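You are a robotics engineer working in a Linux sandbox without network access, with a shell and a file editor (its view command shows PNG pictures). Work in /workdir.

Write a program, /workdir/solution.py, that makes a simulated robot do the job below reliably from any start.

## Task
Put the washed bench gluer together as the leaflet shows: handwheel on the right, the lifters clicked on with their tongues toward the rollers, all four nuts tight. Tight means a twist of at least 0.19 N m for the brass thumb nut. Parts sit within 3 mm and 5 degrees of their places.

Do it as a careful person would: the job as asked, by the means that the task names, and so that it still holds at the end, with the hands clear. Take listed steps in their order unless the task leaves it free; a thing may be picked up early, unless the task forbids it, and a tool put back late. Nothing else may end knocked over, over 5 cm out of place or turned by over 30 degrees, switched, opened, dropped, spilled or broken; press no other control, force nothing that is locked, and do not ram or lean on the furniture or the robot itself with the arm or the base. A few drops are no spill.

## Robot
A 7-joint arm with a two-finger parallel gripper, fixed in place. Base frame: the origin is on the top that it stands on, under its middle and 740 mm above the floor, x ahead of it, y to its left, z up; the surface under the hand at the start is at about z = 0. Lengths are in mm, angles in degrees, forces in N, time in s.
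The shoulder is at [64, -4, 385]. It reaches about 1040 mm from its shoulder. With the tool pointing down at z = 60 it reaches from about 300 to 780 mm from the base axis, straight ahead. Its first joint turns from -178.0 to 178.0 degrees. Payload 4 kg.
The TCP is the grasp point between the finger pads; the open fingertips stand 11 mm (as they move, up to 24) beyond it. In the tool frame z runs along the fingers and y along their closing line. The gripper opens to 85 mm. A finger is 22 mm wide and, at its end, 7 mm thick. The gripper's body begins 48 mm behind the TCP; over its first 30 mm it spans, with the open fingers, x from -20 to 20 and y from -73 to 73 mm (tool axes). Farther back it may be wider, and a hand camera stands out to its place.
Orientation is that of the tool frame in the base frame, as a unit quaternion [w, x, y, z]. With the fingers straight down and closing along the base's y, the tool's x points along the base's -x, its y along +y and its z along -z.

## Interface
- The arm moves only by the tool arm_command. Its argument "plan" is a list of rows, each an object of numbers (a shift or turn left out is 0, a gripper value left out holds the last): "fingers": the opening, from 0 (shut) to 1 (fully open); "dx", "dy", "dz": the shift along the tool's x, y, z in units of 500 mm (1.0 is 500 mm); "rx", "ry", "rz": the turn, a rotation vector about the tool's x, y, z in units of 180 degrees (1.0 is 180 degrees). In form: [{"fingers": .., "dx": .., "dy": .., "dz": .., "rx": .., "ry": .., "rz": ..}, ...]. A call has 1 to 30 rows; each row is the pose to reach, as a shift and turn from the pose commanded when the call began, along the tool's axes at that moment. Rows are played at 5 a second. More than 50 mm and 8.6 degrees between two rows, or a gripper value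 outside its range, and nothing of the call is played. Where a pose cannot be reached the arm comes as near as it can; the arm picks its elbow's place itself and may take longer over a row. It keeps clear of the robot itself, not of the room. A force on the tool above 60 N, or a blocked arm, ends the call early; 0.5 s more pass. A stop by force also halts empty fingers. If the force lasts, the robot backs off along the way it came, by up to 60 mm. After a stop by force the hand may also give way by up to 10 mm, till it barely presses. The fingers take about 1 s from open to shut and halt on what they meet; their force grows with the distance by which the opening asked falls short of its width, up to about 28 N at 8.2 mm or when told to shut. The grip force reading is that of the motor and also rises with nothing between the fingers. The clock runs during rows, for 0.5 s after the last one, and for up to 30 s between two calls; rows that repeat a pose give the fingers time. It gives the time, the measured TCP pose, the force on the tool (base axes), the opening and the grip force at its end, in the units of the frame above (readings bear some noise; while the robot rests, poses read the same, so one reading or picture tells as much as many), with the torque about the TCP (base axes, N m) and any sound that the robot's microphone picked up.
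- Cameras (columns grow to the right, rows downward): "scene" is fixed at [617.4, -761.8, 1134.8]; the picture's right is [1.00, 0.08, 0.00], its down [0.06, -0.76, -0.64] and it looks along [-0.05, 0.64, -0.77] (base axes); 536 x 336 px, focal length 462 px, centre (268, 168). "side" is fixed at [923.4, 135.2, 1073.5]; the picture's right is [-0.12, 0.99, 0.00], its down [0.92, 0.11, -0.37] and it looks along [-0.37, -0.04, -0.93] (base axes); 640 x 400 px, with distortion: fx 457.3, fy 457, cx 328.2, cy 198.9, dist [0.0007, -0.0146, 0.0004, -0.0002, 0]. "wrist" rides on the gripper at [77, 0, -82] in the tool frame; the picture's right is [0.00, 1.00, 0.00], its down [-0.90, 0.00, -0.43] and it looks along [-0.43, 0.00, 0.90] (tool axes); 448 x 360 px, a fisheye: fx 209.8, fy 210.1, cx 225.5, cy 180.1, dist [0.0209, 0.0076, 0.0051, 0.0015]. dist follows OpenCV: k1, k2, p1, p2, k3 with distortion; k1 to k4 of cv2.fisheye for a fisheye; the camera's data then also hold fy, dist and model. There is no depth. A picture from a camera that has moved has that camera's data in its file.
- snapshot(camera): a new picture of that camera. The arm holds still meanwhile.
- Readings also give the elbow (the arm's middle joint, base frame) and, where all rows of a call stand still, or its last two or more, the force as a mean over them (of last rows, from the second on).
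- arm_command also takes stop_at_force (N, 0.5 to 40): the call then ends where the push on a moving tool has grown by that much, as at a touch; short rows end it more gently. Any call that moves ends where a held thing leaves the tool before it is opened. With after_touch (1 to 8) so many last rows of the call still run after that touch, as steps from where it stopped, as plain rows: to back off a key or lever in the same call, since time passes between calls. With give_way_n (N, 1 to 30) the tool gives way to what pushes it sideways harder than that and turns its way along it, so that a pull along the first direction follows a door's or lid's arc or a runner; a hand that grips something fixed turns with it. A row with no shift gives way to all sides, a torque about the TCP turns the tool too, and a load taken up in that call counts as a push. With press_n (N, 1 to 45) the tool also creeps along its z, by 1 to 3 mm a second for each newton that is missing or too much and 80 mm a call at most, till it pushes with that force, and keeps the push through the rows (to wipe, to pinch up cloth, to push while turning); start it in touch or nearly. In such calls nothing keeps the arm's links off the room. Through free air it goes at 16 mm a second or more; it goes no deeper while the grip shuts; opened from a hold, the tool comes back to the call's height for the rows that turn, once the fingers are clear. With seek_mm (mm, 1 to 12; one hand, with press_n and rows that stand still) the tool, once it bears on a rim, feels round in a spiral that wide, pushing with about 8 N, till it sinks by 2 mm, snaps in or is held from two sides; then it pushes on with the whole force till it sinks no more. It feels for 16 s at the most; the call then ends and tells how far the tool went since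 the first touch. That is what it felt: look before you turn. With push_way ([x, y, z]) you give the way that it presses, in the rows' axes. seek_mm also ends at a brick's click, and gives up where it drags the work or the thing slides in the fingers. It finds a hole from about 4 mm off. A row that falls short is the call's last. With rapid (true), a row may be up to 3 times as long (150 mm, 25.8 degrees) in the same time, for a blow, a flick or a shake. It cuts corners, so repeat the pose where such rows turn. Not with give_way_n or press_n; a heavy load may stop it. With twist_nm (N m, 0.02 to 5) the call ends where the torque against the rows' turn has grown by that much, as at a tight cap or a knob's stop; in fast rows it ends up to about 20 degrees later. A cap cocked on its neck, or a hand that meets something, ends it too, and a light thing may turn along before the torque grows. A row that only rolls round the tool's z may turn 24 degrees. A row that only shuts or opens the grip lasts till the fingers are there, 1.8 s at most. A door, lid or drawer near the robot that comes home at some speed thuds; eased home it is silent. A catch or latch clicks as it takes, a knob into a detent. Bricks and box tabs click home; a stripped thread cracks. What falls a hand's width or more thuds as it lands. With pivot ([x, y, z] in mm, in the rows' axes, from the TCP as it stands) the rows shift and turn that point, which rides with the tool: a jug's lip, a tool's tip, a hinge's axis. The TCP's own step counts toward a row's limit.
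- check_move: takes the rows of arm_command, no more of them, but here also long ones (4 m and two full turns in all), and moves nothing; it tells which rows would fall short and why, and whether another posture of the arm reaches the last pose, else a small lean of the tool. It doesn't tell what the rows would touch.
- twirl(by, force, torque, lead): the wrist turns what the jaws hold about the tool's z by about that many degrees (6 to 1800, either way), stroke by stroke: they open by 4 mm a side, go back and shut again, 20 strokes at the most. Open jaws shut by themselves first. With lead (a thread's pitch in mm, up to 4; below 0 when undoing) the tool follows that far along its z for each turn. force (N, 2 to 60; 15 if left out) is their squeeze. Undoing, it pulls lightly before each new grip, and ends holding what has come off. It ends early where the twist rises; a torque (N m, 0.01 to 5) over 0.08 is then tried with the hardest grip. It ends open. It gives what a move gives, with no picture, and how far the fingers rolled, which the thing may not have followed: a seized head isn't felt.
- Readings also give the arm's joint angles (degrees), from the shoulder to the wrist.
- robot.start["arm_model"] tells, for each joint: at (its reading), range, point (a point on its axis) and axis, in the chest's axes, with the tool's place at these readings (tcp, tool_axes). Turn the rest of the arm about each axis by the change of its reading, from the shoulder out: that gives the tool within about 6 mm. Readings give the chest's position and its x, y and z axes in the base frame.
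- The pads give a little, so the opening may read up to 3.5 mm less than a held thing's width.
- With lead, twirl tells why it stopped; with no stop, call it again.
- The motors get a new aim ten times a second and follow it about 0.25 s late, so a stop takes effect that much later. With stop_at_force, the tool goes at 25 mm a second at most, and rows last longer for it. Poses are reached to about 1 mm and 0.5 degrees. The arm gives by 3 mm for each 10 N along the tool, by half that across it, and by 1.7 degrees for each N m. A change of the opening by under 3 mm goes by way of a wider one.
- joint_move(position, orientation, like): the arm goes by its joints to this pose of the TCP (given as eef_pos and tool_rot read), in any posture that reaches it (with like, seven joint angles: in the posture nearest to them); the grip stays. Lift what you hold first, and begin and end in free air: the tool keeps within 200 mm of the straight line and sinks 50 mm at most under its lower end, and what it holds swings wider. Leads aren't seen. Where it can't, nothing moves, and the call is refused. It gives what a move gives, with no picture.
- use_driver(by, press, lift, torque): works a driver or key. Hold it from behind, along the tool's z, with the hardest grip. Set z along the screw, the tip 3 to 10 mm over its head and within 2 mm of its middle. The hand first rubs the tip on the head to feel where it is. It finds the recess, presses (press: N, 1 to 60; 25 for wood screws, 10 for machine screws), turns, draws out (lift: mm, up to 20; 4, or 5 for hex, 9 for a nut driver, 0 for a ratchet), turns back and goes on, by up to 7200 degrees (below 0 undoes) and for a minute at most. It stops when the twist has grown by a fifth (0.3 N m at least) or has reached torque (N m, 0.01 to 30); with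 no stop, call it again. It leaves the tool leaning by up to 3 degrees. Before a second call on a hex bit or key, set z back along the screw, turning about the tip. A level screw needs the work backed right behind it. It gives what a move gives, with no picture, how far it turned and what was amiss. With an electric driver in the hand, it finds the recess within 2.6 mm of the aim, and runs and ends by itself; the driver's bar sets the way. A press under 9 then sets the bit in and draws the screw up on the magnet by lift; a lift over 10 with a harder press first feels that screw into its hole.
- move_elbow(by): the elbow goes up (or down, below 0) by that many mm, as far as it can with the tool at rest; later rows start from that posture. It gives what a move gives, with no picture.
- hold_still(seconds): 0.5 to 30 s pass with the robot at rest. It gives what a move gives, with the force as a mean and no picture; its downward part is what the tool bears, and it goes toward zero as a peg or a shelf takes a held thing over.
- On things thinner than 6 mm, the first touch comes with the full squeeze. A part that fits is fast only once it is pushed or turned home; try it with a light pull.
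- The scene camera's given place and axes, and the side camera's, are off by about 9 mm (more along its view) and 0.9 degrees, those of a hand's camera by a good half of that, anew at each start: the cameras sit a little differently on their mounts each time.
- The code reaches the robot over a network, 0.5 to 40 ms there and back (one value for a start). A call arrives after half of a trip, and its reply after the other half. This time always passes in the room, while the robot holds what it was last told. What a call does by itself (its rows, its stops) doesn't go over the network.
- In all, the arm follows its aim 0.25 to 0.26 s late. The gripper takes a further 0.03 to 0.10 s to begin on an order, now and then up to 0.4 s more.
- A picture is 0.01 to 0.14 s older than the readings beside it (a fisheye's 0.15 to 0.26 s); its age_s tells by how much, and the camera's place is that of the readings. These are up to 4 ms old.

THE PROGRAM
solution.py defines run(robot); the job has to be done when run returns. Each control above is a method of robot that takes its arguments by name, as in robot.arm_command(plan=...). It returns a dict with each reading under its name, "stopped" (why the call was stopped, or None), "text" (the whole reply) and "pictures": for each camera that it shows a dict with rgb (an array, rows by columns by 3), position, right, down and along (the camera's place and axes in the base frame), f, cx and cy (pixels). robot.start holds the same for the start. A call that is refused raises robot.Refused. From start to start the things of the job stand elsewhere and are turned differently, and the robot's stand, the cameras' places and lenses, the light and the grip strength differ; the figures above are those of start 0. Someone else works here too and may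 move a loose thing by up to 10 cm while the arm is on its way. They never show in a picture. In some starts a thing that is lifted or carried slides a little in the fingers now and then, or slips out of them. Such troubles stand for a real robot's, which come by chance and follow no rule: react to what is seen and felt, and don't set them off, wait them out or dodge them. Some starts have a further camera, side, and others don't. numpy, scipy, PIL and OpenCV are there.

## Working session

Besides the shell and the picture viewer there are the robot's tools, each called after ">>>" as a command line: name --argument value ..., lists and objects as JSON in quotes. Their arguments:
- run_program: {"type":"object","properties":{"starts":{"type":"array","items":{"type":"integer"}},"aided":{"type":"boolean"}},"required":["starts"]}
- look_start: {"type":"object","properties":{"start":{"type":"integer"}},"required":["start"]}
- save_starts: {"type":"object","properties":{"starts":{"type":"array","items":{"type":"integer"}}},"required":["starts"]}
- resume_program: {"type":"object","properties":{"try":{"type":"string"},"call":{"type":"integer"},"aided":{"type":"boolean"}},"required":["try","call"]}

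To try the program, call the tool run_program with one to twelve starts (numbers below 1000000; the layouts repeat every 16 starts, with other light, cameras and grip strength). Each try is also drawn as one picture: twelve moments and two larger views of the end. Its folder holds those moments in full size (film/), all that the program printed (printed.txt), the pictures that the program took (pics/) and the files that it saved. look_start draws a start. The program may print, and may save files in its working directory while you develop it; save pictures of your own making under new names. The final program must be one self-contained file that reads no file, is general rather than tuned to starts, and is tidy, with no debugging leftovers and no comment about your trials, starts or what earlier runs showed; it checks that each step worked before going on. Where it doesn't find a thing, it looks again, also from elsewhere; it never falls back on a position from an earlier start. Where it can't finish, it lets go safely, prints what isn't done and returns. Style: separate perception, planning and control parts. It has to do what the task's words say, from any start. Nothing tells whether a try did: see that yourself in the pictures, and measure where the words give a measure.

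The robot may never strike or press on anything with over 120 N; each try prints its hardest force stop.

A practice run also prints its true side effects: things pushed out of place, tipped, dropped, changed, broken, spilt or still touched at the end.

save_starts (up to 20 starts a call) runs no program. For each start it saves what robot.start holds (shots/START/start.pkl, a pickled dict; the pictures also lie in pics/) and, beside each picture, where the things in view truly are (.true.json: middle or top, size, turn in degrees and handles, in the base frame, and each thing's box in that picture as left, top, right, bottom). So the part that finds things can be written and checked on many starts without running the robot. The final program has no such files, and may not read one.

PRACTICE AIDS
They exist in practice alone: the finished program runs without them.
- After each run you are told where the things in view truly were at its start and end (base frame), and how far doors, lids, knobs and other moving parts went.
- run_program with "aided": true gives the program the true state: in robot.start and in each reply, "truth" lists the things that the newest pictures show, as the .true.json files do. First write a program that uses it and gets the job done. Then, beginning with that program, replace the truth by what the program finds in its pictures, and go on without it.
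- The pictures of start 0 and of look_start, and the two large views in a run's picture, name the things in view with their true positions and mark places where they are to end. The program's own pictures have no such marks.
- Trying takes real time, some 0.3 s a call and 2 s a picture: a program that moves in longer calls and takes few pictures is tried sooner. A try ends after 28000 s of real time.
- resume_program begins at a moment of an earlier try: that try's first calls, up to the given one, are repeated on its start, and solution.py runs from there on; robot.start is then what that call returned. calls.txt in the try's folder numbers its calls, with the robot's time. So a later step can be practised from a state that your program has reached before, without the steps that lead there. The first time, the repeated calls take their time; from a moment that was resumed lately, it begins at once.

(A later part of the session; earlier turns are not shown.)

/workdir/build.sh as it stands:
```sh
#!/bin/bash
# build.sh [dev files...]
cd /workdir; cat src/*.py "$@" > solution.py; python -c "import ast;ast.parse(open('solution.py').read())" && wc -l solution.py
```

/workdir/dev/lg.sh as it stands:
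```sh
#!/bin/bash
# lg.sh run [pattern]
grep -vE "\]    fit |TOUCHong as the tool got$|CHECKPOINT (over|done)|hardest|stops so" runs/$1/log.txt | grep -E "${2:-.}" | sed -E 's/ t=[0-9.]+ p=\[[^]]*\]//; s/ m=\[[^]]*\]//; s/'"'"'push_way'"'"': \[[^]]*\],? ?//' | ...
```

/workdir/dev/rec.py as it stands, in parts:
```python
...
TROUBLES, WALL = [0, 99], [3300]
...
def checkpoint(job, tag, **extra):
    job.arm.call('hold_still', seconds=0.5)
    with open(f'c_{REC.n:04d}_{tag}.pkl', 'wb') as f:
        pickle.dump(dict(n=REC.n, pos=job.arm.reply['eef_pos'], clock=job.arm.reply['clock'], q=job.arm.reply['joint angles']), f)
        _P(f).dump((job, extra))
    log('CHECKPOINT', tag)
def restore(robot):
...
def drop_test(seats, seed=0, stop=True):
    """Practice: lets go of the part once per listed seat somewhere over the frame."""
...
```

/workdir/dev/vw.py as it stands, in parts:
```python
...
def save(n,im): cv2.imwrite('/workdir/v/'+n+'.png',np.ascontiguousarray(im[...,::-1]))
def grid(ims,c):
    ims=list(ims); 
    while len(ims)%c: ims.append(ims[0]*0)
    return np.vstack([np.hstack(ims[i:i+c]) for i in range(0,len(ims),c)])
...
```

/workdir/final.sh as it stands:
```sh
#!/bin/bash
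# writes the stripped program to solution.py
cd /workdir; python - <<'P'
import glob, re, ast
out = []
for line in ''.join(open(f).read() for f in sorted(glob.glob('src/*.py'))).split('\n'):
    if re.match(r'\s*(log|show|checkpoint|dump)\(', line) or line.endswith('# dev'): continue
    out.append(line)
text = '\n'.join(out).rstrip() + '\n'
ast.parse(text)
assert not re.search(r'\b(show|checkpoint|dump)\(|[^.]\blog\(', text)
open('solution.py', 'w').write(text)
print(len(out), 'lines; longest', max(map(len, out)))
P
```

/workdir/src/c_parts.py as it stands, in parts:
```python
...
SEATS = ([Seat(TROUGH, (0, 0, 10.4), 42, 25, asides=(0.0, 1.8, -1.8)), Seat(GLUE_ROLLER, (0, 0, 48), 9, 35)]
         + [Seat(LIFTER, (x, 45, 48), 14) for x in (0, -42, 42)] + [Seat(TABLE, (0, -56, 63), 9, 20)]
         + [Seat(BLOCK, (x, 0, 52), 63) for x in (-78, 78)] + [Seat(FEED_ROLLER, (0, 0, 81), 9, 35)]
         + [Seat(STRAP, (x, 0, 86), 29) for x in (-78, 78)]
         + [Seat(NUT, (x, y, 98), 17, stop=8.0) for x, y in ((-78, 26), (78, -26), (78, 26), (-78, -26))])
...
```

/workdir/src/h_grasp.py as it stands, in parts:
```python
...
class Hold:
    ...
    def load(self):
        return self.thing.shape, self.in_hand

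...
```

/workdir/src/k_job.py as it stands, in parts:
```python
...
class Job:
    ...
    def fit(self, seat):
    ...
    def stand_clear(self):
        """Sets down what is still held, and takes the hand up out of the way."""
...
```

```bash
cd /workdir; cat dev/e9.py; echo ----; cat dev/e8.py; echo ----; cat dev/e10.py; ls runs/039_start3/c_* | head -12; ls runs/039_start4/c_* | head -12; grep -n "" runs/039_start3/calls.txt | sed -n '330,338p' | cut -c1-150
```

```text
@dev
def run(robot):
    with open(glob.glob('/workdir/runs/' + CK)[0], 'rb') as f:
        h = pickle.load(f); job, extra = _U(f).load()
    robot.n = N0; job.arm.robot = robot; job.arm.note(robot.start); job.eyes.overviews = []
    seat = SEATS[len(job.scene.fitted)]
    job.scene.loose.remove(job.choose(seat))
    job.arm.follow([shifted(job.arm.T, 60 * Z)], 15.0)
    job.eyes.find_lost(seat.kind, job.arm.T[:3, 3] * (1, 1, 0))
    job.fit(seat)
    job.stand_clear()
    return f'ok {job.flaws}'
CK, N0 = '037_start48/c_*done9.pkl', 620
TROUBLES[1] = 4
----

@dev
def run(robot):
    extra = {}
    if robot.start['clock'] < 1:
        job = Job(robot)
        job.get_to_know_bench()
        log('frame', job.scene.frame.T[:3, 3], yaw_of(job.scene.frame.T), 'mount', job.eyes.mount[:3, 3], job.eyes.offset)
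        log([(t.kind.name.split()[-1], round(float(t.score), 2)) for t in job.scene.fixed[3:] + job.scene.loose])
        checkpoint(job, 'survey')
    else:
        job, extra = restore(robot)
    job.scene.__dict__.setdefault("dropped", set())
    job.eyes.overviews = []
    s = int(os.getcwd().split('start')[-1].split('_')[0]); drop_test(DROPS(s), s + SEED)
    if QUICK:
        Job.screw_down = lambda s, nut: setattr(nut, 'T', shifted(nut.T, 7.5 * Z)); Job.tighten = lambda s: None
    for seat in SEATS[len(job.scene.fitted):UPTO]:
        job.fit(seat)
        checkpoint(job, f'done{SEATS.index(seat)}')
    if not QUICK: job.look_over()
    job.stand_clear()
    return f'ok {job.flaws}'
UPTO, QUICK = 15, False
DROPS, SEED = (lambda s: ()), 0
TROUBLES[1] = 7
----

@dev
def run(robot):
    job = Job(robot)
    job.get_to_know_bench()
    checkpoint(job, 'survey')
    s = int(os.getcwd().split('start')[-1].split('_')[0]); path_drops(DROPS(s), s + SEED)
    Job.screw_down = lambda s, nut: setattr(nut, 'T', shifted(nut.T, 7.5 * Z)); Job.tighten = lambda s: None
    for seat in SEATS:
        try: job.fit(seat)
        except (Trouble, RuntimeError) as e:
            if seat.kind not in (LIFTER, NUT) or 'wall' in str(e): raise
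            job.flaws.append(f'seat {SEATS.index(seat)}: {str(e)[-60:]}'); print('SKIPPED', e)
        checkpoint(job, f'done{SEATS.index(seat)}')
    job.stand_clear()
    return f'ok {job.flaws}'
DROPS, SEED = (lambda s: (2, 3, 4, 6, 7, 9, 10, 11, 12, 13, 14)), 0
TROUBLES[1], WALL[0] = 4, 3000
runs/039_start3/c_0072_survey.pkl
runs/039_start3/c_0098_over0.pkl
runs/039_start3/c_0110_done0.pkl
runs/039_start3/c_0136_over1.pkl
runs/039_start3/c_0147_done1.pkl
runs/039_start3/c_0203_over2.pkl
runs/039_start3/c_0214_done2.pkl
runs/039_start3/c_0323_over3.pkl
runs/039_start3/c_0335_done3.pkl
runs/039_start3/c_0533_done4.pkl
runs/039_start3/c_0765_over5.pkl
runs/039_start3/c_0776_done5.pkl
runs/039_start4/c_0097_survey.pkl
runs/039_start4/c_0124_over0.pkl
runs/039_start4/c_0137_done0.pkl
runs/039_start4/c_0164_over1.pkl
runs/039_start4/c_0175_done1.pkl
runs/039_start4/c_0310_over2.pkl
runs/039_start4/c_0354_over2.pkl
runs/039_start4/c_0366_done2.pkl
runs/039_start4/c_0451_over3.pkl
runs/039_start4/c_0463_over3.pkl
runs/039_start4/c_0475_done3.pkl
runs/039_start4/c_0616_done4.pkl
330:330 464.1 s arm_command
331:331 466.0 s arm_command
332:332 468.1 s arm_command
333:333 469.2 s hold_still
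334:334 469.3 s snapshot
335:335 470.4 s hold_still
336:336 470.4 s check_move
337:337 472.8 s arm_command
338:338 473.9 s hold_still
```

```bash
cd /workdir; cat > dev/e11.py <<'E'

@dev
def run(robot):
    job, extra = restore(robot)
    job.scene.dropped = {k: np.array([562., -228, 0]) for k in job.scene.dropped}
    job.eyes.overviews = []
    drop_test((6,), 5)
    for seat in SEATS[len(job.scene.fitted):7]:
        job.fit(seat)
        checkpoint(job, f'done{SEATS.index(seat)}')
    job.stand_clear()
    return f'ok {job.flaws}'
TROUBLES[1], WALL[0] = 5, 1200
E
./build.sh dev/rec.py dev/e11.py
```

```text
2582 solution.py
```

>>> resume_program --try "039_start3" --call 335 --aided true

```text
start 3: the program ran to its end; ended at 1052 s after 374 calls; force stops 0; side effects: none; picture: runs/040_start3/film.png
truly, at the start (base frame, mm): glue trough middle [702.0, -228.0, 14.0], turned 142.0 degrees; brass glue roller middle [655.0, -328.0, 25.0], turned 55.0 degrees; rubber feed roller middle [618.0, -390.0, 24.0], turned 55.0 degrees; blue bearing block middle [374.0, -191.0, 17.0], turned 65.0 degrees; black top strap middle [293.0, -47.0, 6.0], turned 162.0 degrees; blue bearing block middle [382.0, 45.0, 17.0], turned 149.0 degrees; black top strap middle [181.0, 201.0, 6.0], turned -73.0 degrees; feed table middle [327.0, 205.0, 10.0], turned -31.0 degrees; brass thumb nut middle [490.0, -10.0, 6.0], turned -52.0 degrees; brass thumb nut middle [465.0, 50.0, 6.0], turned -75.0 degrees; brass thumb nut middle [413.0, 153.0, 6.0], turned 138.0 degrees; brass thumb nut middle [248.0, 120.0, 6.0], turned -97.0 degrees; white sheet lifter middle [614.0, -25.0, 12.0], turned -129.0 degrees; white sheet lifter middle [591.0, -86.0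, 12.0], turned -147.0 degrees; white sheet lifter middle [540.0, 34.0, 12.0], turned -5.0 degrees; leaflet middle [310.0, -388.0, 133.0], turned 147.0 degrees
truly, at the end (base frame, mm): glue trough middle [443.0, -146.0, 24.0], turned 135.0 degrees; brass glue roller middle [438.0, -141.0, 48.0], turned 45.0 degrees; rubber feed roller middle [617.0, -390.0, 24.0], turned 55.0 degrees; blue bearing block middle [497.0, -201.0, 69.0], turned 135.0 degrees; black top strap middle [293.0, -47.0, 6.0], turned 162.0 degrees; blue bearing block middle [382.0, 45.0, 17.0], turned 149.0 degrees; black top strap middle [181.0, 201.0, 6.0], turned -73.0 degrees; feed table middle [473.0, -113.0, 73.0], turned 135.0 degrees; brass thumb nut middle [490.0, -10.0, 6.0], turned -52.0 degrees; brass thumb nut middle [465.0, 50.0, 6.0], turned -75.0 degrees; brass thumb nut middle [413.0, 153.0, 6.0], turned 138.0 degrees; brass thumb nut middle [248.0, 120.0, 6.0], turned -97.0 degrees; white sheet lifter middle [388.0, -140.0, 60.0], turned 135.0 degrees; white sheet lifter middle [418.0, -169.0, 60.0], turned 135.0 degrees; white sheet lifter middle [447.0, -199.0, 60.0], turned 135.0 degrees; leaflet middle [310.0, -388.0, 133.0], turned 147.0 degrees
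ok [] real 510 calls 709
```

```bash
cd /workdir; sh dev/lg.sh 040_start3 | grep -vE "elbow" | cut -c1-170 | head -70
```

```text
[335] RESTORED (np.float64(0.2449489742783039), '/workdir/runs/039_start3/c_0335_done3.pkl')
[360] search sheet lifter [ 562. -228.    0.] [ 284.64 -240.71   82.22]
[375] found 0.29 [ 275.08 -261.96   46.09] [-0.24  0.22 -0.95]
[399] hover sheet lifter [ 556.83 -210.97   12.11] moved 0.87 0.4 score 0.91
[405] grip 14.0 14.0 off [-0.19  0.94 -0.29] force 22.6
[408] held 0.88 w 14.0 force [-0.3 -0.7  0. ]
[418] put down at 0.15 [-0.3  0.3  1.2] eased 0.0 [-0.  0. -1.]
[426] hover sheet lifter [569.58 -69.28  12.01] moved 1.38 0.3 score 0.74
[432] grip 13.9 14.0 off [-0.19 -0.07 -0.01] force 22.8
[435] held 0.82 w 13.9 force [1.  0.6 0.3]
[442] put down at -1.01 [0.  0.4 0.7] eased 12.34 [ 0. -1.  0.]
[450] hover sheet lifter [ 647.94 -189.84   20.52] moved 1.38 0.64 score 0.85
[456] grip 13.9 14.0 off [0.45 0.21 0.39] force 22.5
[459] held 0.85 w 13.9 force [ 0.1  0.1 -0.2]
[466] put down at -0.68 [ 0.   0.5 -0.4] eased 35.0 [0. 0. 1.]
[473] hover sheet lifter [563.06 -92.05  11.99] moved 2.14 0.82 score 0.85
[479] grip 13.9 14.0 off [0.43 0.47 0.14] force 22.6
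[482] held 0.66 w 13.9 force [ 0.1  0.5 -0.8]
[492] held 0.78 w 13.9 force [ 0.5 -0.2 -0.3]
[497] down [0.28 0.34 8.21] []
   [498] arm_comm 3 {'press_n': 9.0, 'seek_mm': 3.0} f=[0.5, -0.2, 0.3] w=13.9 q7=-110 the tool went since the first touch: [1.9, 1.2, -9.6] | heard: snap | stopped in ro
[498] seek [-0.15 -1.53 -1.72]
[504] confirm 0.84 rise 1.44 0.98
[521] hover feed table [326.45 205.68   9.54] moved 7.45 4.79 score 0.77
[525] hover feed table [326.76 205.75   9.53] moved 0.3 0.16 score 0.77
[531] grip 8.1 6.5 off [-0.19  0.08  0.15] force 22.7
[534] held 0.8 w 8.1 force [-0.4  0.2 -1.4]
[540] held 0.76 w 8.1 force [ 0.4  0.7 -1.3]
[545] down [ 0.22  0.13 -0.35] []
[551] confirm 0.73 rise 0.72 0.71
[568] hover bearing block [ 374.28 -189.86   16.96] moved 0.36 0.06 score 0.9
[573] grip 70.2 69.6 off [0.17 0.27 0.06] force 22.7
[576] held 0.86 w 70.2 force [ 0.5 -0.5 -0.9]
[583] put down at 0.03 [-0.1 -0.1  0.6] eased 0.0 [0. 0. 1.]
[590] hover bearing block [ 664.69 -197.1    16.99] moved 0.81 0.03 score 0.93
[595] grip 16.0 15.8 off [ 0.41 -0.69  1.14] force 22.7
[598] held 0.89 w 16.0 force [-0.6 -0.3  0. ]
[601] DROP bearing block [-74.74   3.99 158.67]
[603] TROUBLE dropped for practice
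Trying again, as dropped for practice.
[625] search bearing block [ 492.11 -200.46    0.  ] [ 432.53 -131.46   81.8 ]
[641] found 0.79 [ 433.59 -130.51   75.86] [-1.   -0.01 -0.  ]
[646] confirm 0.0 rise -6.16 1.29
[651] confirm 0.0 rise -4.41 0.8
[655] hover bearing block [ 433.58 -130.07   75.81] moved 0.47 0.76 score 0.92
[659] grip 69.8 69.6 off [0.24 0.43 0.25] force 22.7
[662] held 0.9 w 69.8 force [-0.5  0.5 -0.1]
[667] put down at -0.2 [-0.1 -0.3  0.3] eased 6.92 [0. 0. 1.]
[675] hover bearing block [549.01 -59.58  17.06] moved 0.81 0.68 score 0.9
[680] grip 16.2 15.8 off [ 0.33 -0.66  0.06] force 22.5
[683] held 0.92 w 16.2 force [-0.3  0.1 -0.3]
[694] held 0.9 w 16.2 force [-0.4  0.2 -0.8]
[700] down [-0.54  0.87  0.15] []
[701] rub 0.15
[707] confirm 0.77 rise -0.48 0.78
```

```bash
cd /workdir; ./final.sh; python - <<'E'
import ast,re
s=open('/workdir/solution.py').read(); t=ast.parse(s)
names={n.id for n in ast.walk(t) if isinstance(n,ast.Name) and isinstance(n.ctx,ast.Load)}|{n.attr for n in ast.walk(t) if isinstance(n,ast.Attribute)}
defs={n.name for n in ast.walk(t) if isinstance(n,(ast.FunctionDef,ast.ClassDef))}
print('unused defs',[d for d in defs if d not in names and not d.startswith('__')])
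import builtins
stored={n.id for n in ast.walk(t) if isinstance(n,ast.Name) and isinstance(n.ctx,ast.Store)}|defs|{a.arg for n in ast.walk(t) if isinstance(n,ast.arguments) for a in n.args+n.kwonlyargs+[x for x in (n.vararg,n.kwarg) if x]}|{(a.asname or a.name).split('.')[0] for n in ast.walk(t) if isinstance(n,(ast.Import,ast.ImportFrom)) for a in n.names}|{n.name for n in ast.walk(t) if isinstance(n,ast.ExceptHandler)}
print('undefined',[n for n in {n.id for n in ast.walk(t) if isinstance(n,ast.Name)} if n not in stored and not hasattr(builtins,n)])
print(re.findall(r'.*(?:open\(|pickle|truth|# dev).*',s))
E
sed -n 1,30p solution.py
```

```text
2419 lines; longest 120
unused defs ['run']
undefined []
[]
"""Puts the bench gluer together: trough, glue roller, lifters, feed table, blocks, feed roller, straps, nuts.

Lengths are in mm.  A pose is a 4 x 4 matrix.  The file has four parts: models, perception, planning, control.
"""
import contextlib
import functools
import itertools
import re

import cv2
import numpy as np
from scipy.ndimage import gaussian_filter
from scipy.optimize import least_squares
from scipy.spatial import ConvexHull, cKDTree
from scipy.spatial.transform import Rotation

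X, Y, Z = np.eye(3)


def unit(v):
    v = np.asarray(v, float)
    return v / (np.linalg.norm(v, axis=-1, keepdims=True) + 1e-12)


def turn(rotvec):
    return cv2.Rodrigues(np.asarray(rotvec, float))[0]


def turn_about(axis, degrees):
    return turn(np.asarray(axis, float) * np.radians(degrees))
```

>>> run_program --starts '[52,53,54,55,56,57]'

```text
start 52: the program ran to its end; ended at 2537 s after 1205 calls; force stops 0; side effects: none; picture: runs/041_start52/film.png
truly, at the start (base frame, mm): glue trough middle [385.0, -59.0, 14.0], turned 55.0 degrees; brass glue roller middle [291.0, -11.0, 25.0], turned -49.0 degrees; rubber feed roller middle [239.0, 39.0, 24.0], turned -49.0 degrees; blue bearing block middle [426.0, 295.0, 17.0], turned -43.0 degrees; black top strap middle [721.0, 214.0, 6.0], turned 141.0 degrees; blue bearing block middle [448.0, 258.0, 17.0], turned -31.0 degrees; black top strap middle [778.0, 369.0, 6.0], turned 122.0 degrees; feed table middle [651.0, 401.0, 22.0], turned 12.0 degrees; brass thumb nut middle [627.0, 255.0, 6.0], turned -39.0 degrees; brass thumb nut middle [695.0, 292.0, 6.0], turned -60.0 degrees; brass thumb nut middle [808.0, 229.0, 6.0], turned 14.0 degrees; brass thumb nut middle [839.0, 326.0, 6.0], turned -137.0 degrees; white sheet lifter middle [578.0, -46.0, 12.0], turned 111.0 degrees; white sheet lifter middle [641.0, 199.0, 12.0], turned -7.0 degrees; white sheet lifter middle [651.0, 95.0, 12.0], turned 40.0 degrees; roller rest middle [263.0, 11.0, 14.0], turned 41.0 degrees
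truly, at the end (base frame, mm): glue trough middle [493.0, 195.0, 24.0], turned 45.0 degrees; brass glue roller middle [495.0, 198.0, 48.0], turned -45.0 degrees; rubber feed roller middle [491.0, 195.0, 81.0], turned -45.0 degrees; blue bearing block middle [436.0, 138.0, 69.0], turned -135.0 degrees; black top strap middle [436.0, 139.0, 92.0], turned -135.0 degrees; blue bearing block middle [547.0, 250.0, 69.0], turned 45.0 degrees; black top strap middle [547.0, 251.0, 92.0], turned 45.0 degrees; feed table middle [523.0, 163.0, 73.0], turned 45.0 degrees; brass thumb nut middle [418.0, 158.0, 104.0], turned -26.0 degrees; brass thumb nut middle [565.0, 231.0, 104.0], turned 150.0 degrees; brass thumb nut middle [528.0, 268.0, 104.0], turned -163.0 degrees; brass thumb nut middle [455.0, 121.0, 104.0], turned -54.0 degrees; white sheet lifter middle [497.0, 249.0, 60.0], turned 45.0 degrees; white sheet lifter middle [467.0, 219.0, 60.0], turned 45.0 degrees; white sheet lifter middle [437.0, 189.0, 60.0], turned 45.0 degrees; leaflet middle [349.0, 448.0, 133.0], turned 38.0 degrees
Trying again, as the arm stopped on its way: stopped in row 13: the held thing left the tool; the commanded pose is now the measured one.
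Trying again, as the arm stopped on its way: stopped in row 13: the held thing left the tool; the commanded pose is now the measured one.
Trying again, as the arm stopped on its way: stopped in row 22: the held thing left the tool; the commanded pose is now the measured one.
Trying again, as the arm stopped on its way: stopped in row 13: the held thing left the tool; the commanded pose is now the measured one.
Trying again, as the arm stopped on its way: stopped in row 23: the held thing left the tool; the commanded pose is now the measured one.
The bench gluer is put together.

start 53: the program ran to its end; ended at 2122 s after 953 calls; force stops 0; side effects: none; picture: runs/041_start53/film.png
truly, at the start (base frame, mm): glue trough middle [322.0, -159.0, 14.0], turned -103.0 degrees; brass glue roller middle [321.0, 41.0, 25.0], turned -18.0 degrees; rubber feed roller middle [251.0, 58.0, 24.0], turned -18.0 degrees; blue bearing block middle [475.0, -25.0, 17.0], turned 114.0 degrees; black top strap middle [677.0, 354.0, 6.0], turned 42.0 degrees; blue bearing block middle [861.0, 463.0, 17.0], turned -130.0 degrees; black top strap middle [513.0, 352.0, 6.0], turned -116.0 degrees; feed table middle [708.0, 327.0, 22.0], turned -133.0 degrees; brass thumb nut middle [745.0, 175.0, 6.0], turned -66.0 degrees; brass thumb nut middle [767.0, 292.0, 6.0], turned 43.0 degrees; brass thumb nut middle [644.0, 306.0, 6.0], turned -166.0 degrees; brass thumb nut middle [778.0, 347.0, 6.0], turned 169.0 degrees; white sheet lifter middle [501.0, 51.0, 12.0], turned 168.0 degrees; white sheet lifter middle [656.0, 93.0, 12.0], turned 140.0 degrees; white sheet lifter middle [569.0, 118.0, 12.0], turned -17.0 degrees; leaflet middle [341.0, 437.0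, 133.0], turned 43.0 degrees
truly, at the end (base frame, mm): glue trough middle [493.0, 195.0, 24.0], turned -135.0 degrees; brass glue roller middle [495.0, 198.0, 48.0], turned -45.0 degrees; rubber feed roller middle [492.0, 195.0, 81.0], turned 135.0 degrees; blue bearing block middle [436.0, 139.0, 69.0], turned 45.0 degrees; black top strap middle [547.0, 250.0, 92.0], turned 45.0 degrees; blue bearing block middle [548.0, 250.0, 69.0], turned -135.0 degrees; black top strap middle [437.0, 139.0, 92.0], turned 45.0 degrees; feed table middle [523.0, 163.0, 73.0], turned 45.0 degrees; brass thumb nut middle [565.0, 231.0, 104.0], turned 150.0 degrees; brass thumb nut middle [528.0, 268.0, 104.0], turned 135.0 degrees; brass thumb nut middle [418.0, 158.0, 104.0], turned 106.0 degrees; brass thumb nut middle [455.0, 121.0, 104.0], turned -49.0 degrees; white sheet lifter middle [437.0, 189.0, 60.0], turned 45.0 degrees; white sheet lifter middle [497.0, 249.0, 60.0], turned 45.0 degrees; white sheet lifter middle [467.0, 219.0, 60.0], turned 45.0 degrees; leaflet middle [341.0, 437.0, 133.0], turned 43.0 degrees
The bench gluer is put together.

start 54: the program ran to its end; ended at 2327 s after 1010 calls; force stops 0; side effects: none; picture: runs/041_start54/film.png
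truly, at the start (base frame, mm): glue trough middle [598.0, 403.0, 14.0], turned 126.0 degrees; brass glue roller middle [643.0, 288.0, 25.0], turned 89.0 degrees; rubber feed roller middle [647.0, 216.0, 24.0], turned 89.0 degrees; blue bearing block middle [-2.0, 386.0, 17.0], turned 135.0 degrees; black top strap middle [369.0, 201.0, 6.0], turned 105.0 degrees; blue bearing block middle [422.0, 489.0, 17.0], turned -93.0 degrees; black top strap middle [241.0, 500.0, 6.0], turned -112.0 degrees; feed table middle [140.0, 366.0, 10.0], turned -128.0 degrees; brass thumb nut middle [347.0, 481.0, 6.0], turned 149.0 degrees; brass thumb nut middle [184.0, 347.0, 6.0], turned -118.0 degrees; brass thumb nut middle [111.0, 394.0, 6.0], turned -39.0 degrees; brass thumb nut middle [44.0, 493.0, 6.0], turned -150.0 degrees; white sheet lifter middle [487.0, 422.0, 12.0], turned 139.0 degrees; white sheet lifter middle [413.0, 427.0, 12.0], turned -138.0 degrees; white sheet lifter middle [260.0, 368.0, 12.0], turned -56.0 degrees; feed table rest middle [160.0, 225.0, 6.0], turned 180.0 degrees
truly, at the end (base frame, mm): glue trough middle [415.0, 311.0, 24.0], turned 0.0 degrees; brass glue roller middle [409.0, 310.0, 48.0], turned 90.0 degrees; rubber feed roller middle [415.0, 310.0, 81.0], turned 90.0 degrees; blue bearing block middle [336.0, 310.0, 69.0], turned 179.0 degrees; black top strap middle [494.0, 311.0, 92.0], turned 180.0 degrees; blue bearing block middle [492.0, 311.0, 69.0], turned 180.0 degrees; black top strap middle [336.0, 310.0, 92.0], turned 180.0 degrees; feed table middle [415.0, 355.0, 73.0], turned -180.0 degrees; brass thumb nut middle [493.0, 284.0, 104.0], turned 0.0 degrees; brass thumb nut middle [337.0, 336.0, 104.0], turned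 22.0 degrees; brass thumb nut middle [337.0, 284.0, 104.0], turned -120.0 degrees; brass thumb nut middle [493.0, 336.0, 104.0], turned 61.0 degrees; white sheet lifter middle [373.0, 276.0, 60.0], turned -180.0 degrees; white sheet lifter middle [415.0, 276.0, 60.0], turned -180.0 degrees; white sheet lifter middle [457.0, 276.0, 60.0], turned -180.0 degrees; leaflet middle [463.0, 48.0, 133.0], turned 173.0 degrees
Trying again, as the sheet lifter is not in the fingers as it was taken.
Trying again, as the arm stopped on its way: stopped in row 23: the held thing left the tool; the commanded pose is now the measured one.
The bench gluer is put together.

start 55: the program ran to its end; ended at 2585 s after 1154 calls; force stops 0; side effects: none; picture: runs/041_start55/film.png
truly, at the start (base frame, mm): glue trough middle [491.0, -48.0, 14.0], turned -10.0 degrees; brass glue roller middle [312.0, -7.0, 25.0], turned -22.0 degrees; rubber feed roller middle [243.0, 15.0, 24.0], turned -22.0 degrees; blue bearing block middle [575.0, 64.0, 17.0], turned -138.0 degrees; black top strap middle [688.0, 94.0, 6.0], turned 120.0 degrees; blue bearing block middle [781.0, 470.0, 17.0], turned 40.0 degrees; black top strap middle [604.0, 307.0, 6.0], turned 6.0 degrees; feed table middle [544.0, 406.0, 22.0], turned 47.0 degrees; brass thumb nut middle [705.0, 268.0, 6.0], turned 140.0 degrees; brass thumb nut middle [713.0, 335.0, 6.0], turned 24.0 degrees; brass thumb nut middle [765.0, 314.0, 6.0], turned 67.0 degrees; brass thumb nut middle [849.0, 299.0, 6.0], turned 71.0 degrees; white sheet lifter middle [585.0, -10.0, 12.0], turned -123.0 degrees; white sheet lifter middle [586.0, 134.0, 12.0], turned 151.0 degrees; white sheet lifter middle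 [644.0, 249.0, 12.0], turned 145.0 degrees; roller rest middle [277.0, 1.0, 14.0], turned 68.0 degrees
truly, at the end (base frame, mm): glue trough middle [492.0, 195.0, 24.0], turned 45.0 degrees; brass glue roller middle [496.0, 198.0, 48.0], turned -45.0 degrees; rubber feed roller middle [492.0, 194.0, 81.0], turned 135.0 degrees; blue bearing block middle [436.0, 139.0, 69.0], turned 44.0 degrees; black top strap middle [547.0, 250.0, 92.0], turned -135.0 degrees; blue bearing block middle [548.0, 250.0, 69.0], turned 45.0 degrees; black top strap middle [436.0, 139.0, 92.0], turned -136.0 degrees; feed table middle [522.0, 163.0, 73.0], turned 45.0 degrees; brass thumb nut middle [418.0, 158.0, 104.0], turned -131.0 degrees; brass thumb nut middle [565.0, 231.0, 104.0], turned 37.0 degrees; brass thumb nut middle [528.0, 268.0, 104.0], turned -137.0 degrees; brass thumb nut middle [455.0, 121.0, 104.0], turned 170.0 degrees; white sheet lifter middle [497.0, 249.0, 60.0], turned 45.0 degrees; white sheet lifter middle [467.0, 219.0, 60.0], turned 45.0 degrees; white sheet lifter middle [437.0, 189.0, 60.0], turned 45.0 degrees; feed table rest middle [545.0, 405.0, 6.0], turned 47.0 degrees
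Trying again, as the fingers missed the sheet lifter.
Trying again, as the arm stopped on its way: stopped in row 19: the held thing left the tool; the commanded pose is now the measured one.
Trying again, as the arm stopped on its way: stopped in row 8: the held thing left the tool; the commanded pose is now the measured one.
Trying again, as the arm stopped on its way: stopped in row 10: the held thing left the tool; the commanded pose is now the measured one.
Trying again, as the arm stopped on its way: stopped in row 18: the held thing left the tool; the commanded pose is now the measured one.
The bench gluer is put together.

start 56: the program ran to its end; ended at 2243 s after 957 calls; force stops 0; side effects: none; picture: runs/041_start56/film.png
truly, at the start (base frame, mm): glue trough middle [702.0, 411.0, 14.0], turned -149.0 degrees; brass glue roller middle [676.0, 291.0, 25.0], turned 90.0 degrees; rubber feed roller middle [682.0, 219.0, 24.0], turned 90.0 degrees; blue bearing block middle [450.0, 474.0, 17.0], turned 123.0 degrees; black top strap middle [205.0, 383.0, 6.0], turned 159.0 degrees; blue bearing block middle [143.0, 477.0, 17.0], turned -91.0 degrees; black top strap middle [228.0, 475.0, 6.0], turned 162.0 degrees; feed table middle [192.0, 268.0, 22.0], turned 154.0 degrees; brass thumb nut middle [283.0, 457.0, 6.0], turned 94.0 degrees; brass thumb nut middle [55.0, 418.0, 6.0], turned 113.0 degrees; brass thumb nut middle [132.0, 373.0, 6.0], turned -83.0 degrees; brass thumb nut middle [-5.0, 425.0, 6.0], turned 15.0 degrees; white sheet lifter middle [582.0, 464.0, 12.0], turned -1.0 degrees; white sheet lifter middle [383.0, 538.0, 12.0], turned -123.0 degrees; white sheet lifter middle [310.0, 512.0, 12.0],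 turned -132.0 degrees; leaflet middle [392.0, 25.0, 133.0], turned -171.0 degrees
truly, at the end (base frame, mm): glue trough middle [415.0, 311.0, 24.0], turned 0.0 degrees; brass glue roller middle [410.0, 310.0, 48.0], turned 90.0 degrees; rubber feed roller middle [415.0, 310.0, 81.0], turned 90.0 degrees; blue bearing block middle [493.0, 309.0, 69.0], turned -1.0 degrees; black top strap middle [493.0, 309.0, 92.0], turned -1.0 degrees; blue bearing block middle [337.0, 310.0, 69.0], turned 0.0 degrees; black top strap middle [336.0, 311.0, 92.0], turned 0.0 degrees; feed table middle [415.0, 355.0, 73.0], turned -180.0 degrees; brass thumb nut middle [493.0, 284.0, 104.0], turned -74.0 degrees; brass thumb nut middle [337.0, 284.0, 104.0], turned 15.0 degrees; brass thumb nut middle [337.0, 336.0, 104.0], turned -161.0 degrees; brass thumb nut middle [493.0, 336.0, 104.0], turned -129.0 degrees; white sheet lifter middle [457.0, 276.0, 60.0], turned -180.0 degrees; white sheet lifter middle [373.0, 276.0, 60.0], turned -180.0 degrees; white sheet lifter middle [415.0, 276.0, 60.0], turned 180.0 degrees; leaflet middle [392.0, 25.0, 133.0], turned -171.0 degrees
The bench gluer is put together.

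start 57: the program ran to its end; ended at 2196 s after 924 calls; force stops 0; side effects: none; picture: runs/041_start57/film.png
truly, at the start (base frame, mm): glue trough middle [629.0, 456.0, 14.0], turned -29.0 degrees; brass glue roller middle [665.0, 309.0, 25.0], turned 122.0 degrees; rubber feed roller middle [708.0, 251.0, 24.0], turned 122.0 degrees; blue bearing block middle [-2.0, 497.0, 17.0], turned -94.0 degrees; black top strap middle [284.0, 169.0, 6.0], turned -173.0 degrees; blue bearing block middle [152.0, 526.0, 17.0], turned -139.0 degrees; black top strap middle [287.0, 516.0, 6.0], turned -151.0 degrees; feed table middle [5.0, 364.0, 10.0], turned 9.0 degrees; brass thumb nut middle [264.0, 293.0, 6.0], turned -127.0 degrees; brass thumb nut middle [204.0, 317.0, 6.0], turned -137.0 degrees; brass thumb nut middle [241.0, 441.0, 6.0], turned 152.0 degrees; brass thumb nut middle [-24.0, 454.0, 6.0], turned 35.0 degrees; white sheet lifter middle [457.0, 497.0, 12.0], turned 32.0 degrees; white sheet lifter middle [469.0, 432.0, 12.0], turned -103.0 degrees; white sheet lifter middle [381.0, 437.0, 12.0], turned 19.0 degrees; feed table rest middle [160.0, 225.0, 6.0], turned 180.0 degrees
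truly, at the end (base frame, mm): glue trough middle [414.0, 310.0, 24.0], turned -180.0 degrees; brass glue roller middle [411.0, 310.0, 48.0], turned 90.0 degrees; rubber feed roller middle [415.0, 311.0, 81.0], turned 90.0 degrees; blue bearing block middle [336.0, 311.0, 69.0], turned -1.0 degrees; black top strap middle [494.0, 310.0, 92.0], turned 180.0 degrees; blue bearing block middle [494.0, 311.0, 69.0], turned 180.0 degrees; black top strap middle [337.0, 310.0, 92.0], turned 179.0 degrees; feed table middle [415.0, 354.0, 73.0], turned -180.0 degrees; brass thumb nut middle [493.0, 284.0, 104.0], turned -51.0 degrees; brass thumb nut middle [337.0, 336.0, 104.0], turned 81.0 degrees; brass thumb nut middle [337.0, 284.0, 104.0], turned 84.0 degrees; brass thumb nut middle [493.0, 336.0, 104.0], turned 151.0 degrees; white sheet lifter middle [373.0, 276.0, 60.0], turned -180.0 degrees; white sheet lifter middle [415.0, 276.0, 60.0], turned -180.0 degrees; white sheet lifter middle [457.0, 276.0, 60.0], turned 180.0 degrees; leaflet middle [537.0, 58.0, 133.0], turned 177.0 degrees
The bench gluer is put together.
```

```bash
cd /workdir; ls runs/041_start52 runs/041_start52/film; cat runs/041_start52/printed.txt | tail -5 | cut -c1-200; grep -n "def roller_shape" -A8 src/c_parts.py; grep -n "def frame_shape" -A18 src/c_parts.py; python -c "
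import json;d=json.load(open('shots/0/pics/'+sorted(__import__('glob').glob('shots/0/pics/*.true.json'))[0].split('/')[-1]));print({k:(v if k!='things' else v[:2]) for k,v in d.items()})" | cut -c1-1200
```

```text
runs/041_start52:
calls.txt
film
film.png
pics
printed.txt
solution.py

runs/041_start52/film:
00_0s.png
01_53s.png
02_115s.png
03_214s.png
04_334s.png
05_513s.png
06_746s.png
07_924s.png
08_1139s.png
09_1541s.png
10_2000s.png
11_2537s.png
Trying again, as the arm stopped on its way: stopped in row 13: the held thing left the tool; the commanded pose is now the measured one.
Trying again, as the arm stopped on its way: stopped in row 22: the held thing left the tool; the commanded pose is now the measured one.
Trying again, as the arm stopped on its way: stopped in row 13: the held thing left the tool; the commanded pose is now the measured one.
Trying again, as the arm stopped on its way: stopped in row 23: the held thing left the tool; the commanded pose is now the measured one.
The bench gluer is put together.
33:def roller_shape(radius, collar, shaft, paint, wheel=()):
34-    return Shape([Rod(0, (0, 0), (-59.6, 59.6), radius, paint), Rod(0, (0, 0), (-68.4, 68.4), collar),
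35-                  Rod(0, (0, 0), (-89.5, 89.5), shaft), *wheel])
36-
37-
38-def lifter_shape():
39-    def taper(c):
40-        c[:, 2] = np.where(c[:, 1] < -20, np.where(c[:, 2] > 18, 18.8, 18.0), c[:, 2])
41-        return c
2:def frame_shape():
3-    """Origin on the bench under the rollers' axis; x to the right, y to the back."""
4-    solids = [Box((-107, 107), (-73.2, 57.3), (0, 10.4)), Box((-75, 75), (41, 49), (42.5, 57.8))]
5-    for k in (1, -1):
6-        wall = (70 * k, 85.8 * k)
7-        solids += [Box(wall, (-40.2, 53.8), (10.4, 43)), Box(wall, (-40.2, -5.5), (43, 52)),
8-                   Box(wall, (5.5, 53.8), (43, 52)), Box(wall, (-71.8, -40.2), (10.4, 63)),
9-                   Rod(2, (78 * k, -56), (63, 72), 2.9), Box((-60, 60), (29.3 * k, 32.2 * k), (10.4, 16.5))]
10-        solids += [Rod(2, (78 * k, y), (52, 115), 3.8) for y in (-26, 26)]
11-        solids += [Box((x + 7.9 * k, x + 11.4 * k), (38.3, 51.5), (43, 62)) for x in (-42, 0, 42)]
12-    return Shape(solids, step=3.5)
13-
14-
15-def leaflet_shape():
16-    def sheet(foot):
17-        return Box((-215, 215), (0, 1), (0, 265), "paper",
18-                   lambda c: c + np.where(c[:, 2:] > 0, 55, foot) * Y)
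19-    return Shape([sheet(-96), sheet(96)], step=9.0)
20-
{'time_s': 0.0, 'things': [{'name': 'glue trough', 'centre': [304.0, -152.0, 14.0], 'size': [137.0, 56.0, 28.0], 'yaw': 72.0, 'tilt': 0, 'foot_top_z': [0.0, 28.0], 'box': [142, 224, 186, 275]}, {'name': 'brass glue roller', 'centre': [301.0, 37.0, 25.0], 'size': [42.0, 42.0, 191.0], 'yaw': -30.0, 'tilt': 90, 'foot_top_z': [0.0, 50.0], 'box': [154, 166, 203, 214]}]}
```

View /workdir/runs/041_start52/film.png

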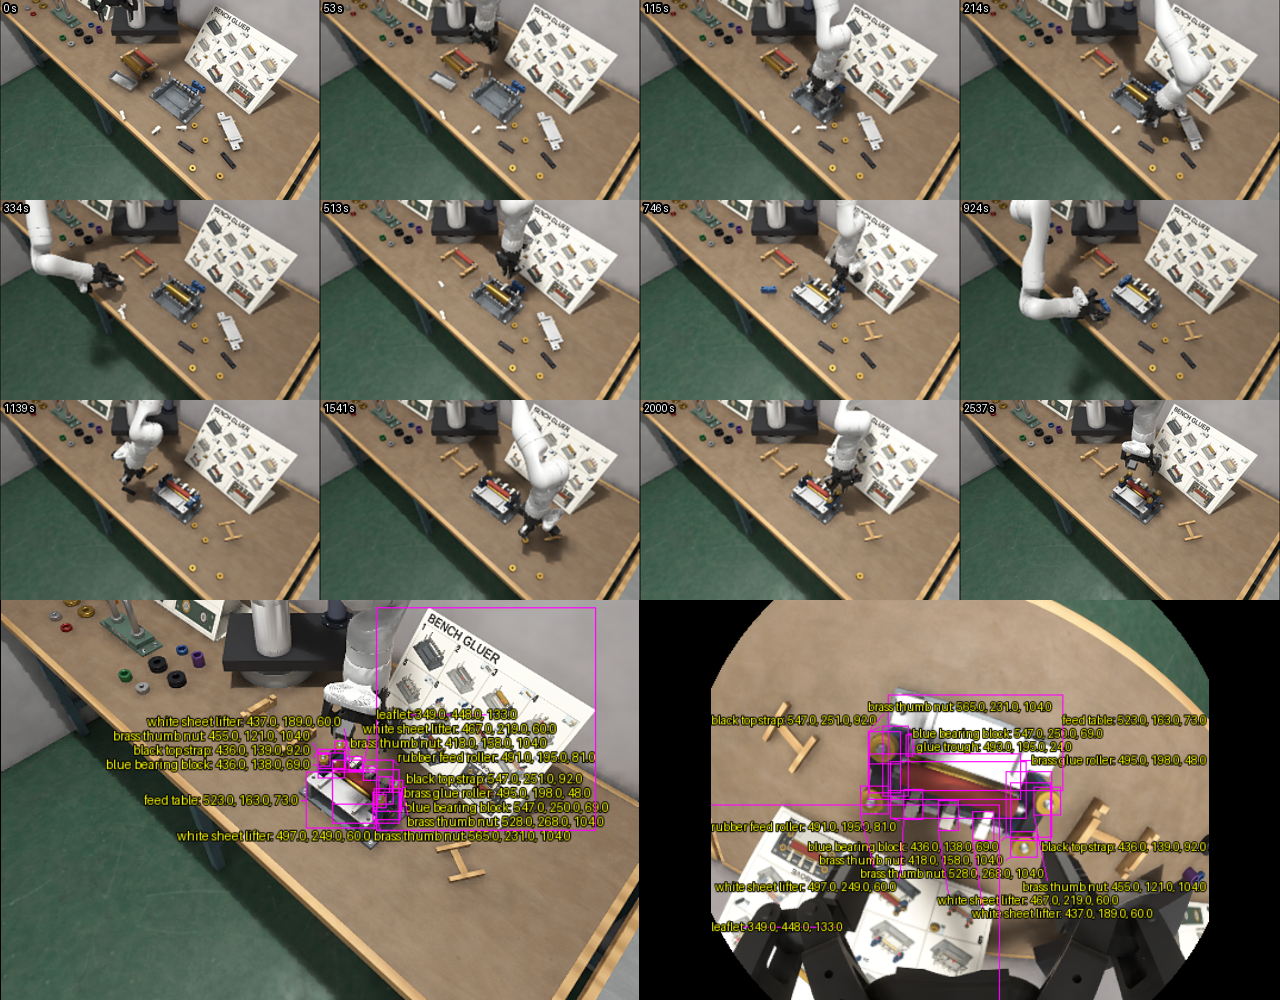

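```bash
cd /workdir/dev; ls ../runs/041_start53/pics | tail -4; cat > t53.py <<'E'
import sys,glob,cv2,numpy as np
from vw import save,grid
ims=[]
for r in sorted(glob.glob(f'/workdir/runs/{sys.argv[1]}_*')):
    fs=sorted(glob.glob(r+'/pics/*wrist*.png'),key=lambda f:int(f.split('/')[-1].split('_')[0]))
    im=cv2.imread(fs[-1])[...,::-1]; im=cv2.resize(im[40:280,104:344],(440,440),interpolation=cv2.INTER_CUBIC).copy(); cv2.putText(im,r.split('_')[-1],(4,18),0,.6,(255,255,0),2); ims.append(im)
save('a',grid(ims,3))
E
python t53.py 041; grep -n "def viewpoints" -A32 ../src/g_plan.py; grep -n "class Space" -A50 ../src/g_plan.py
```

```text
972_wrist.json
972_wrist.png
977_wrist.json
977_wrist.png
173:    def viewpoints(self, target, span, now, wish=None):
174-        """Tool poses from which the hand camera looks at target, the handiest first.
175-
176-        wish: the tool's lean toward the robot and its roll; without one, upright and rolled as it is now.
177-        """
178-        off, firm = target - self.reach.shoulder, 3 if wish else 1
179-        wish = wish or (0, np.degrees(self.reach.coordinates(now)[5]))
180-        options = []
181-        for lean, roll, far in itertools.product((0, -12, 12, -25, 25, -40), range(-150, 151, 25), (1.0, 1.25, 1.6)):
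182-            R = (turn(np.arctan2(off[1], off[0]) * Z) @ turn_about(Y, lean) @ turn_about(Z, roll)
183-                 @ self.reach.DOWN @ CAMERA_MOUNT[:3, :3])
184-            T = pose(target - far * span * R[:, 2], R) @ inverse(CAMERA_MOUNT)
185-            cost = (self.reach.strain(T) + firm * (0.15 * abs(lean - wish[0]) + abs(np.radians(roll - wish[1])))
186-                    + 25 * (far - 1) + 0.25 * max(degrees_apart(R[:, 2], -Z) - 30, 0))
187-            if np.isfinite(cost):
188-                options.append((cost, T))
189-        for _, T in sorted(options, key=lambda option: option[0]):
190-            eye = apply(T, CAMERA_MOUNT[:3, 3])
191-            hidden = any(t.shape.hides(apply(inverse(t.T), eye), apply(inverse(t.T), [target]))[0] for t in self.tall)
192-            if not hidden and self.arm_room(T, 85, 30.0) >= 27.0:
193-                yield T
111:class Space:
112-    """The free room among some things on the bench, for the hand and what it carries."""
113-
114-    WALL_BEHIND_FRAME = 460.0
115-
116-    def __init__(self, reach, things, level):
117-        self.reach, self.things, self.level = reach, things, level
118-        self.tall = [t for t in things if t.kind in (LEAFLET, POST)]
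119-        self.frames = [inverse(t.T) for t in things if t.kind is FRAME]
120-
121-    def wall_gaps(self, P):
122-        return self.WALL_BEHIND_FRAME - apply(self.frames[0], P)[:, 1] if self.frames else np.full(len(P), 1e3)
123-
124-    def link_gaps(self, T, elbow=None):
125-        """The gaps between the arm's links and each of the wall and the tall things."""
126-        links = self.reach.links(T, elbow)
127-        gaps = [self.wall_gaps(links)] + [t.shape.clearance(apply(inverse(t.T), links)) for t in self.tall]
128-        return (np.array(gaps) - self.reach.LINK_RADII).min(1)
129-
130-    def gaps(self, T, opening, horizon, load=None):
131-        """The gaps around the hand, a load given as (shape, pose in the tool frame), and the arm."""
132-        for shape, at in [(hand_shape(opening), T)] + ([(load[0], T @ load[1])] if load else []):
133-            corners = apply(at, shape.corners)
134-            yield min(corners[:, 2].min() - self.level, self.wall_gaps(corners).min())
135-            yield from (gap(shape, at, thing, horizon) for thing in self.things)
136-        yield self.link_gaps(T).min()
137-
138-    def arm_room(self, T, opening, horizon, load=None):
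139-        return min(horizon, *self.gaps(T, opening, horizon, load))
140-
141-    def admits(self, T, opening, margin):
142-        return all(g >= margin for g in self.gaps(T, opening, margin + 1.0))
143-
144-    def stretch(self, joints, path):
145-        """How many steps of a path can be gone before the drifting elbow must be brought back over the arm."""
146-        for i, (T, elbow) in enumerate(zip(path[1:], self.reach.drifting_elbows(joints, path))):
147-            most_off, margin = (170.0, 45.0) if i >= 3 else (np.inf, 12.0)
148-            if (np.linalg.norm(elbow - self.reach.elbow(T)) > most_off
149-                    or (self.link_gaps(T, elbow) < np.minimum(margin, self.link_gaps(T) - 12)).any()):
150-                return i
151-        return len(path) - 1
152-
153-    def leg(self, a, b):
154-        steps = np.abs(b - a) / (25 / max(a[1], b[1]), 25, 25, 0.08, 0.08, 0.12)
155-        return [self.reach.pose_at(s) for s in np.linspace(a, b, int(np.linalg.norm(steps)) + 2)[1:]]
156-
157-    def route(self, A, B, opening, load=None, last_joint=0.0):
158-        """Poses that lead from A to B: up, across at the lowest free height, and down.  None if there is no way."""
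159-        a, b = self.reach.coordinates(A), self.reach.coordinates(B)
160-        a[5] += 2 * np.pi * round((np.radians(last_joint) - a[5]) / (2 * np.pi))
161-        rooms = [self.arm_room(T, opening, 30.0, load) - 2.0 for T in (A, B)]
```

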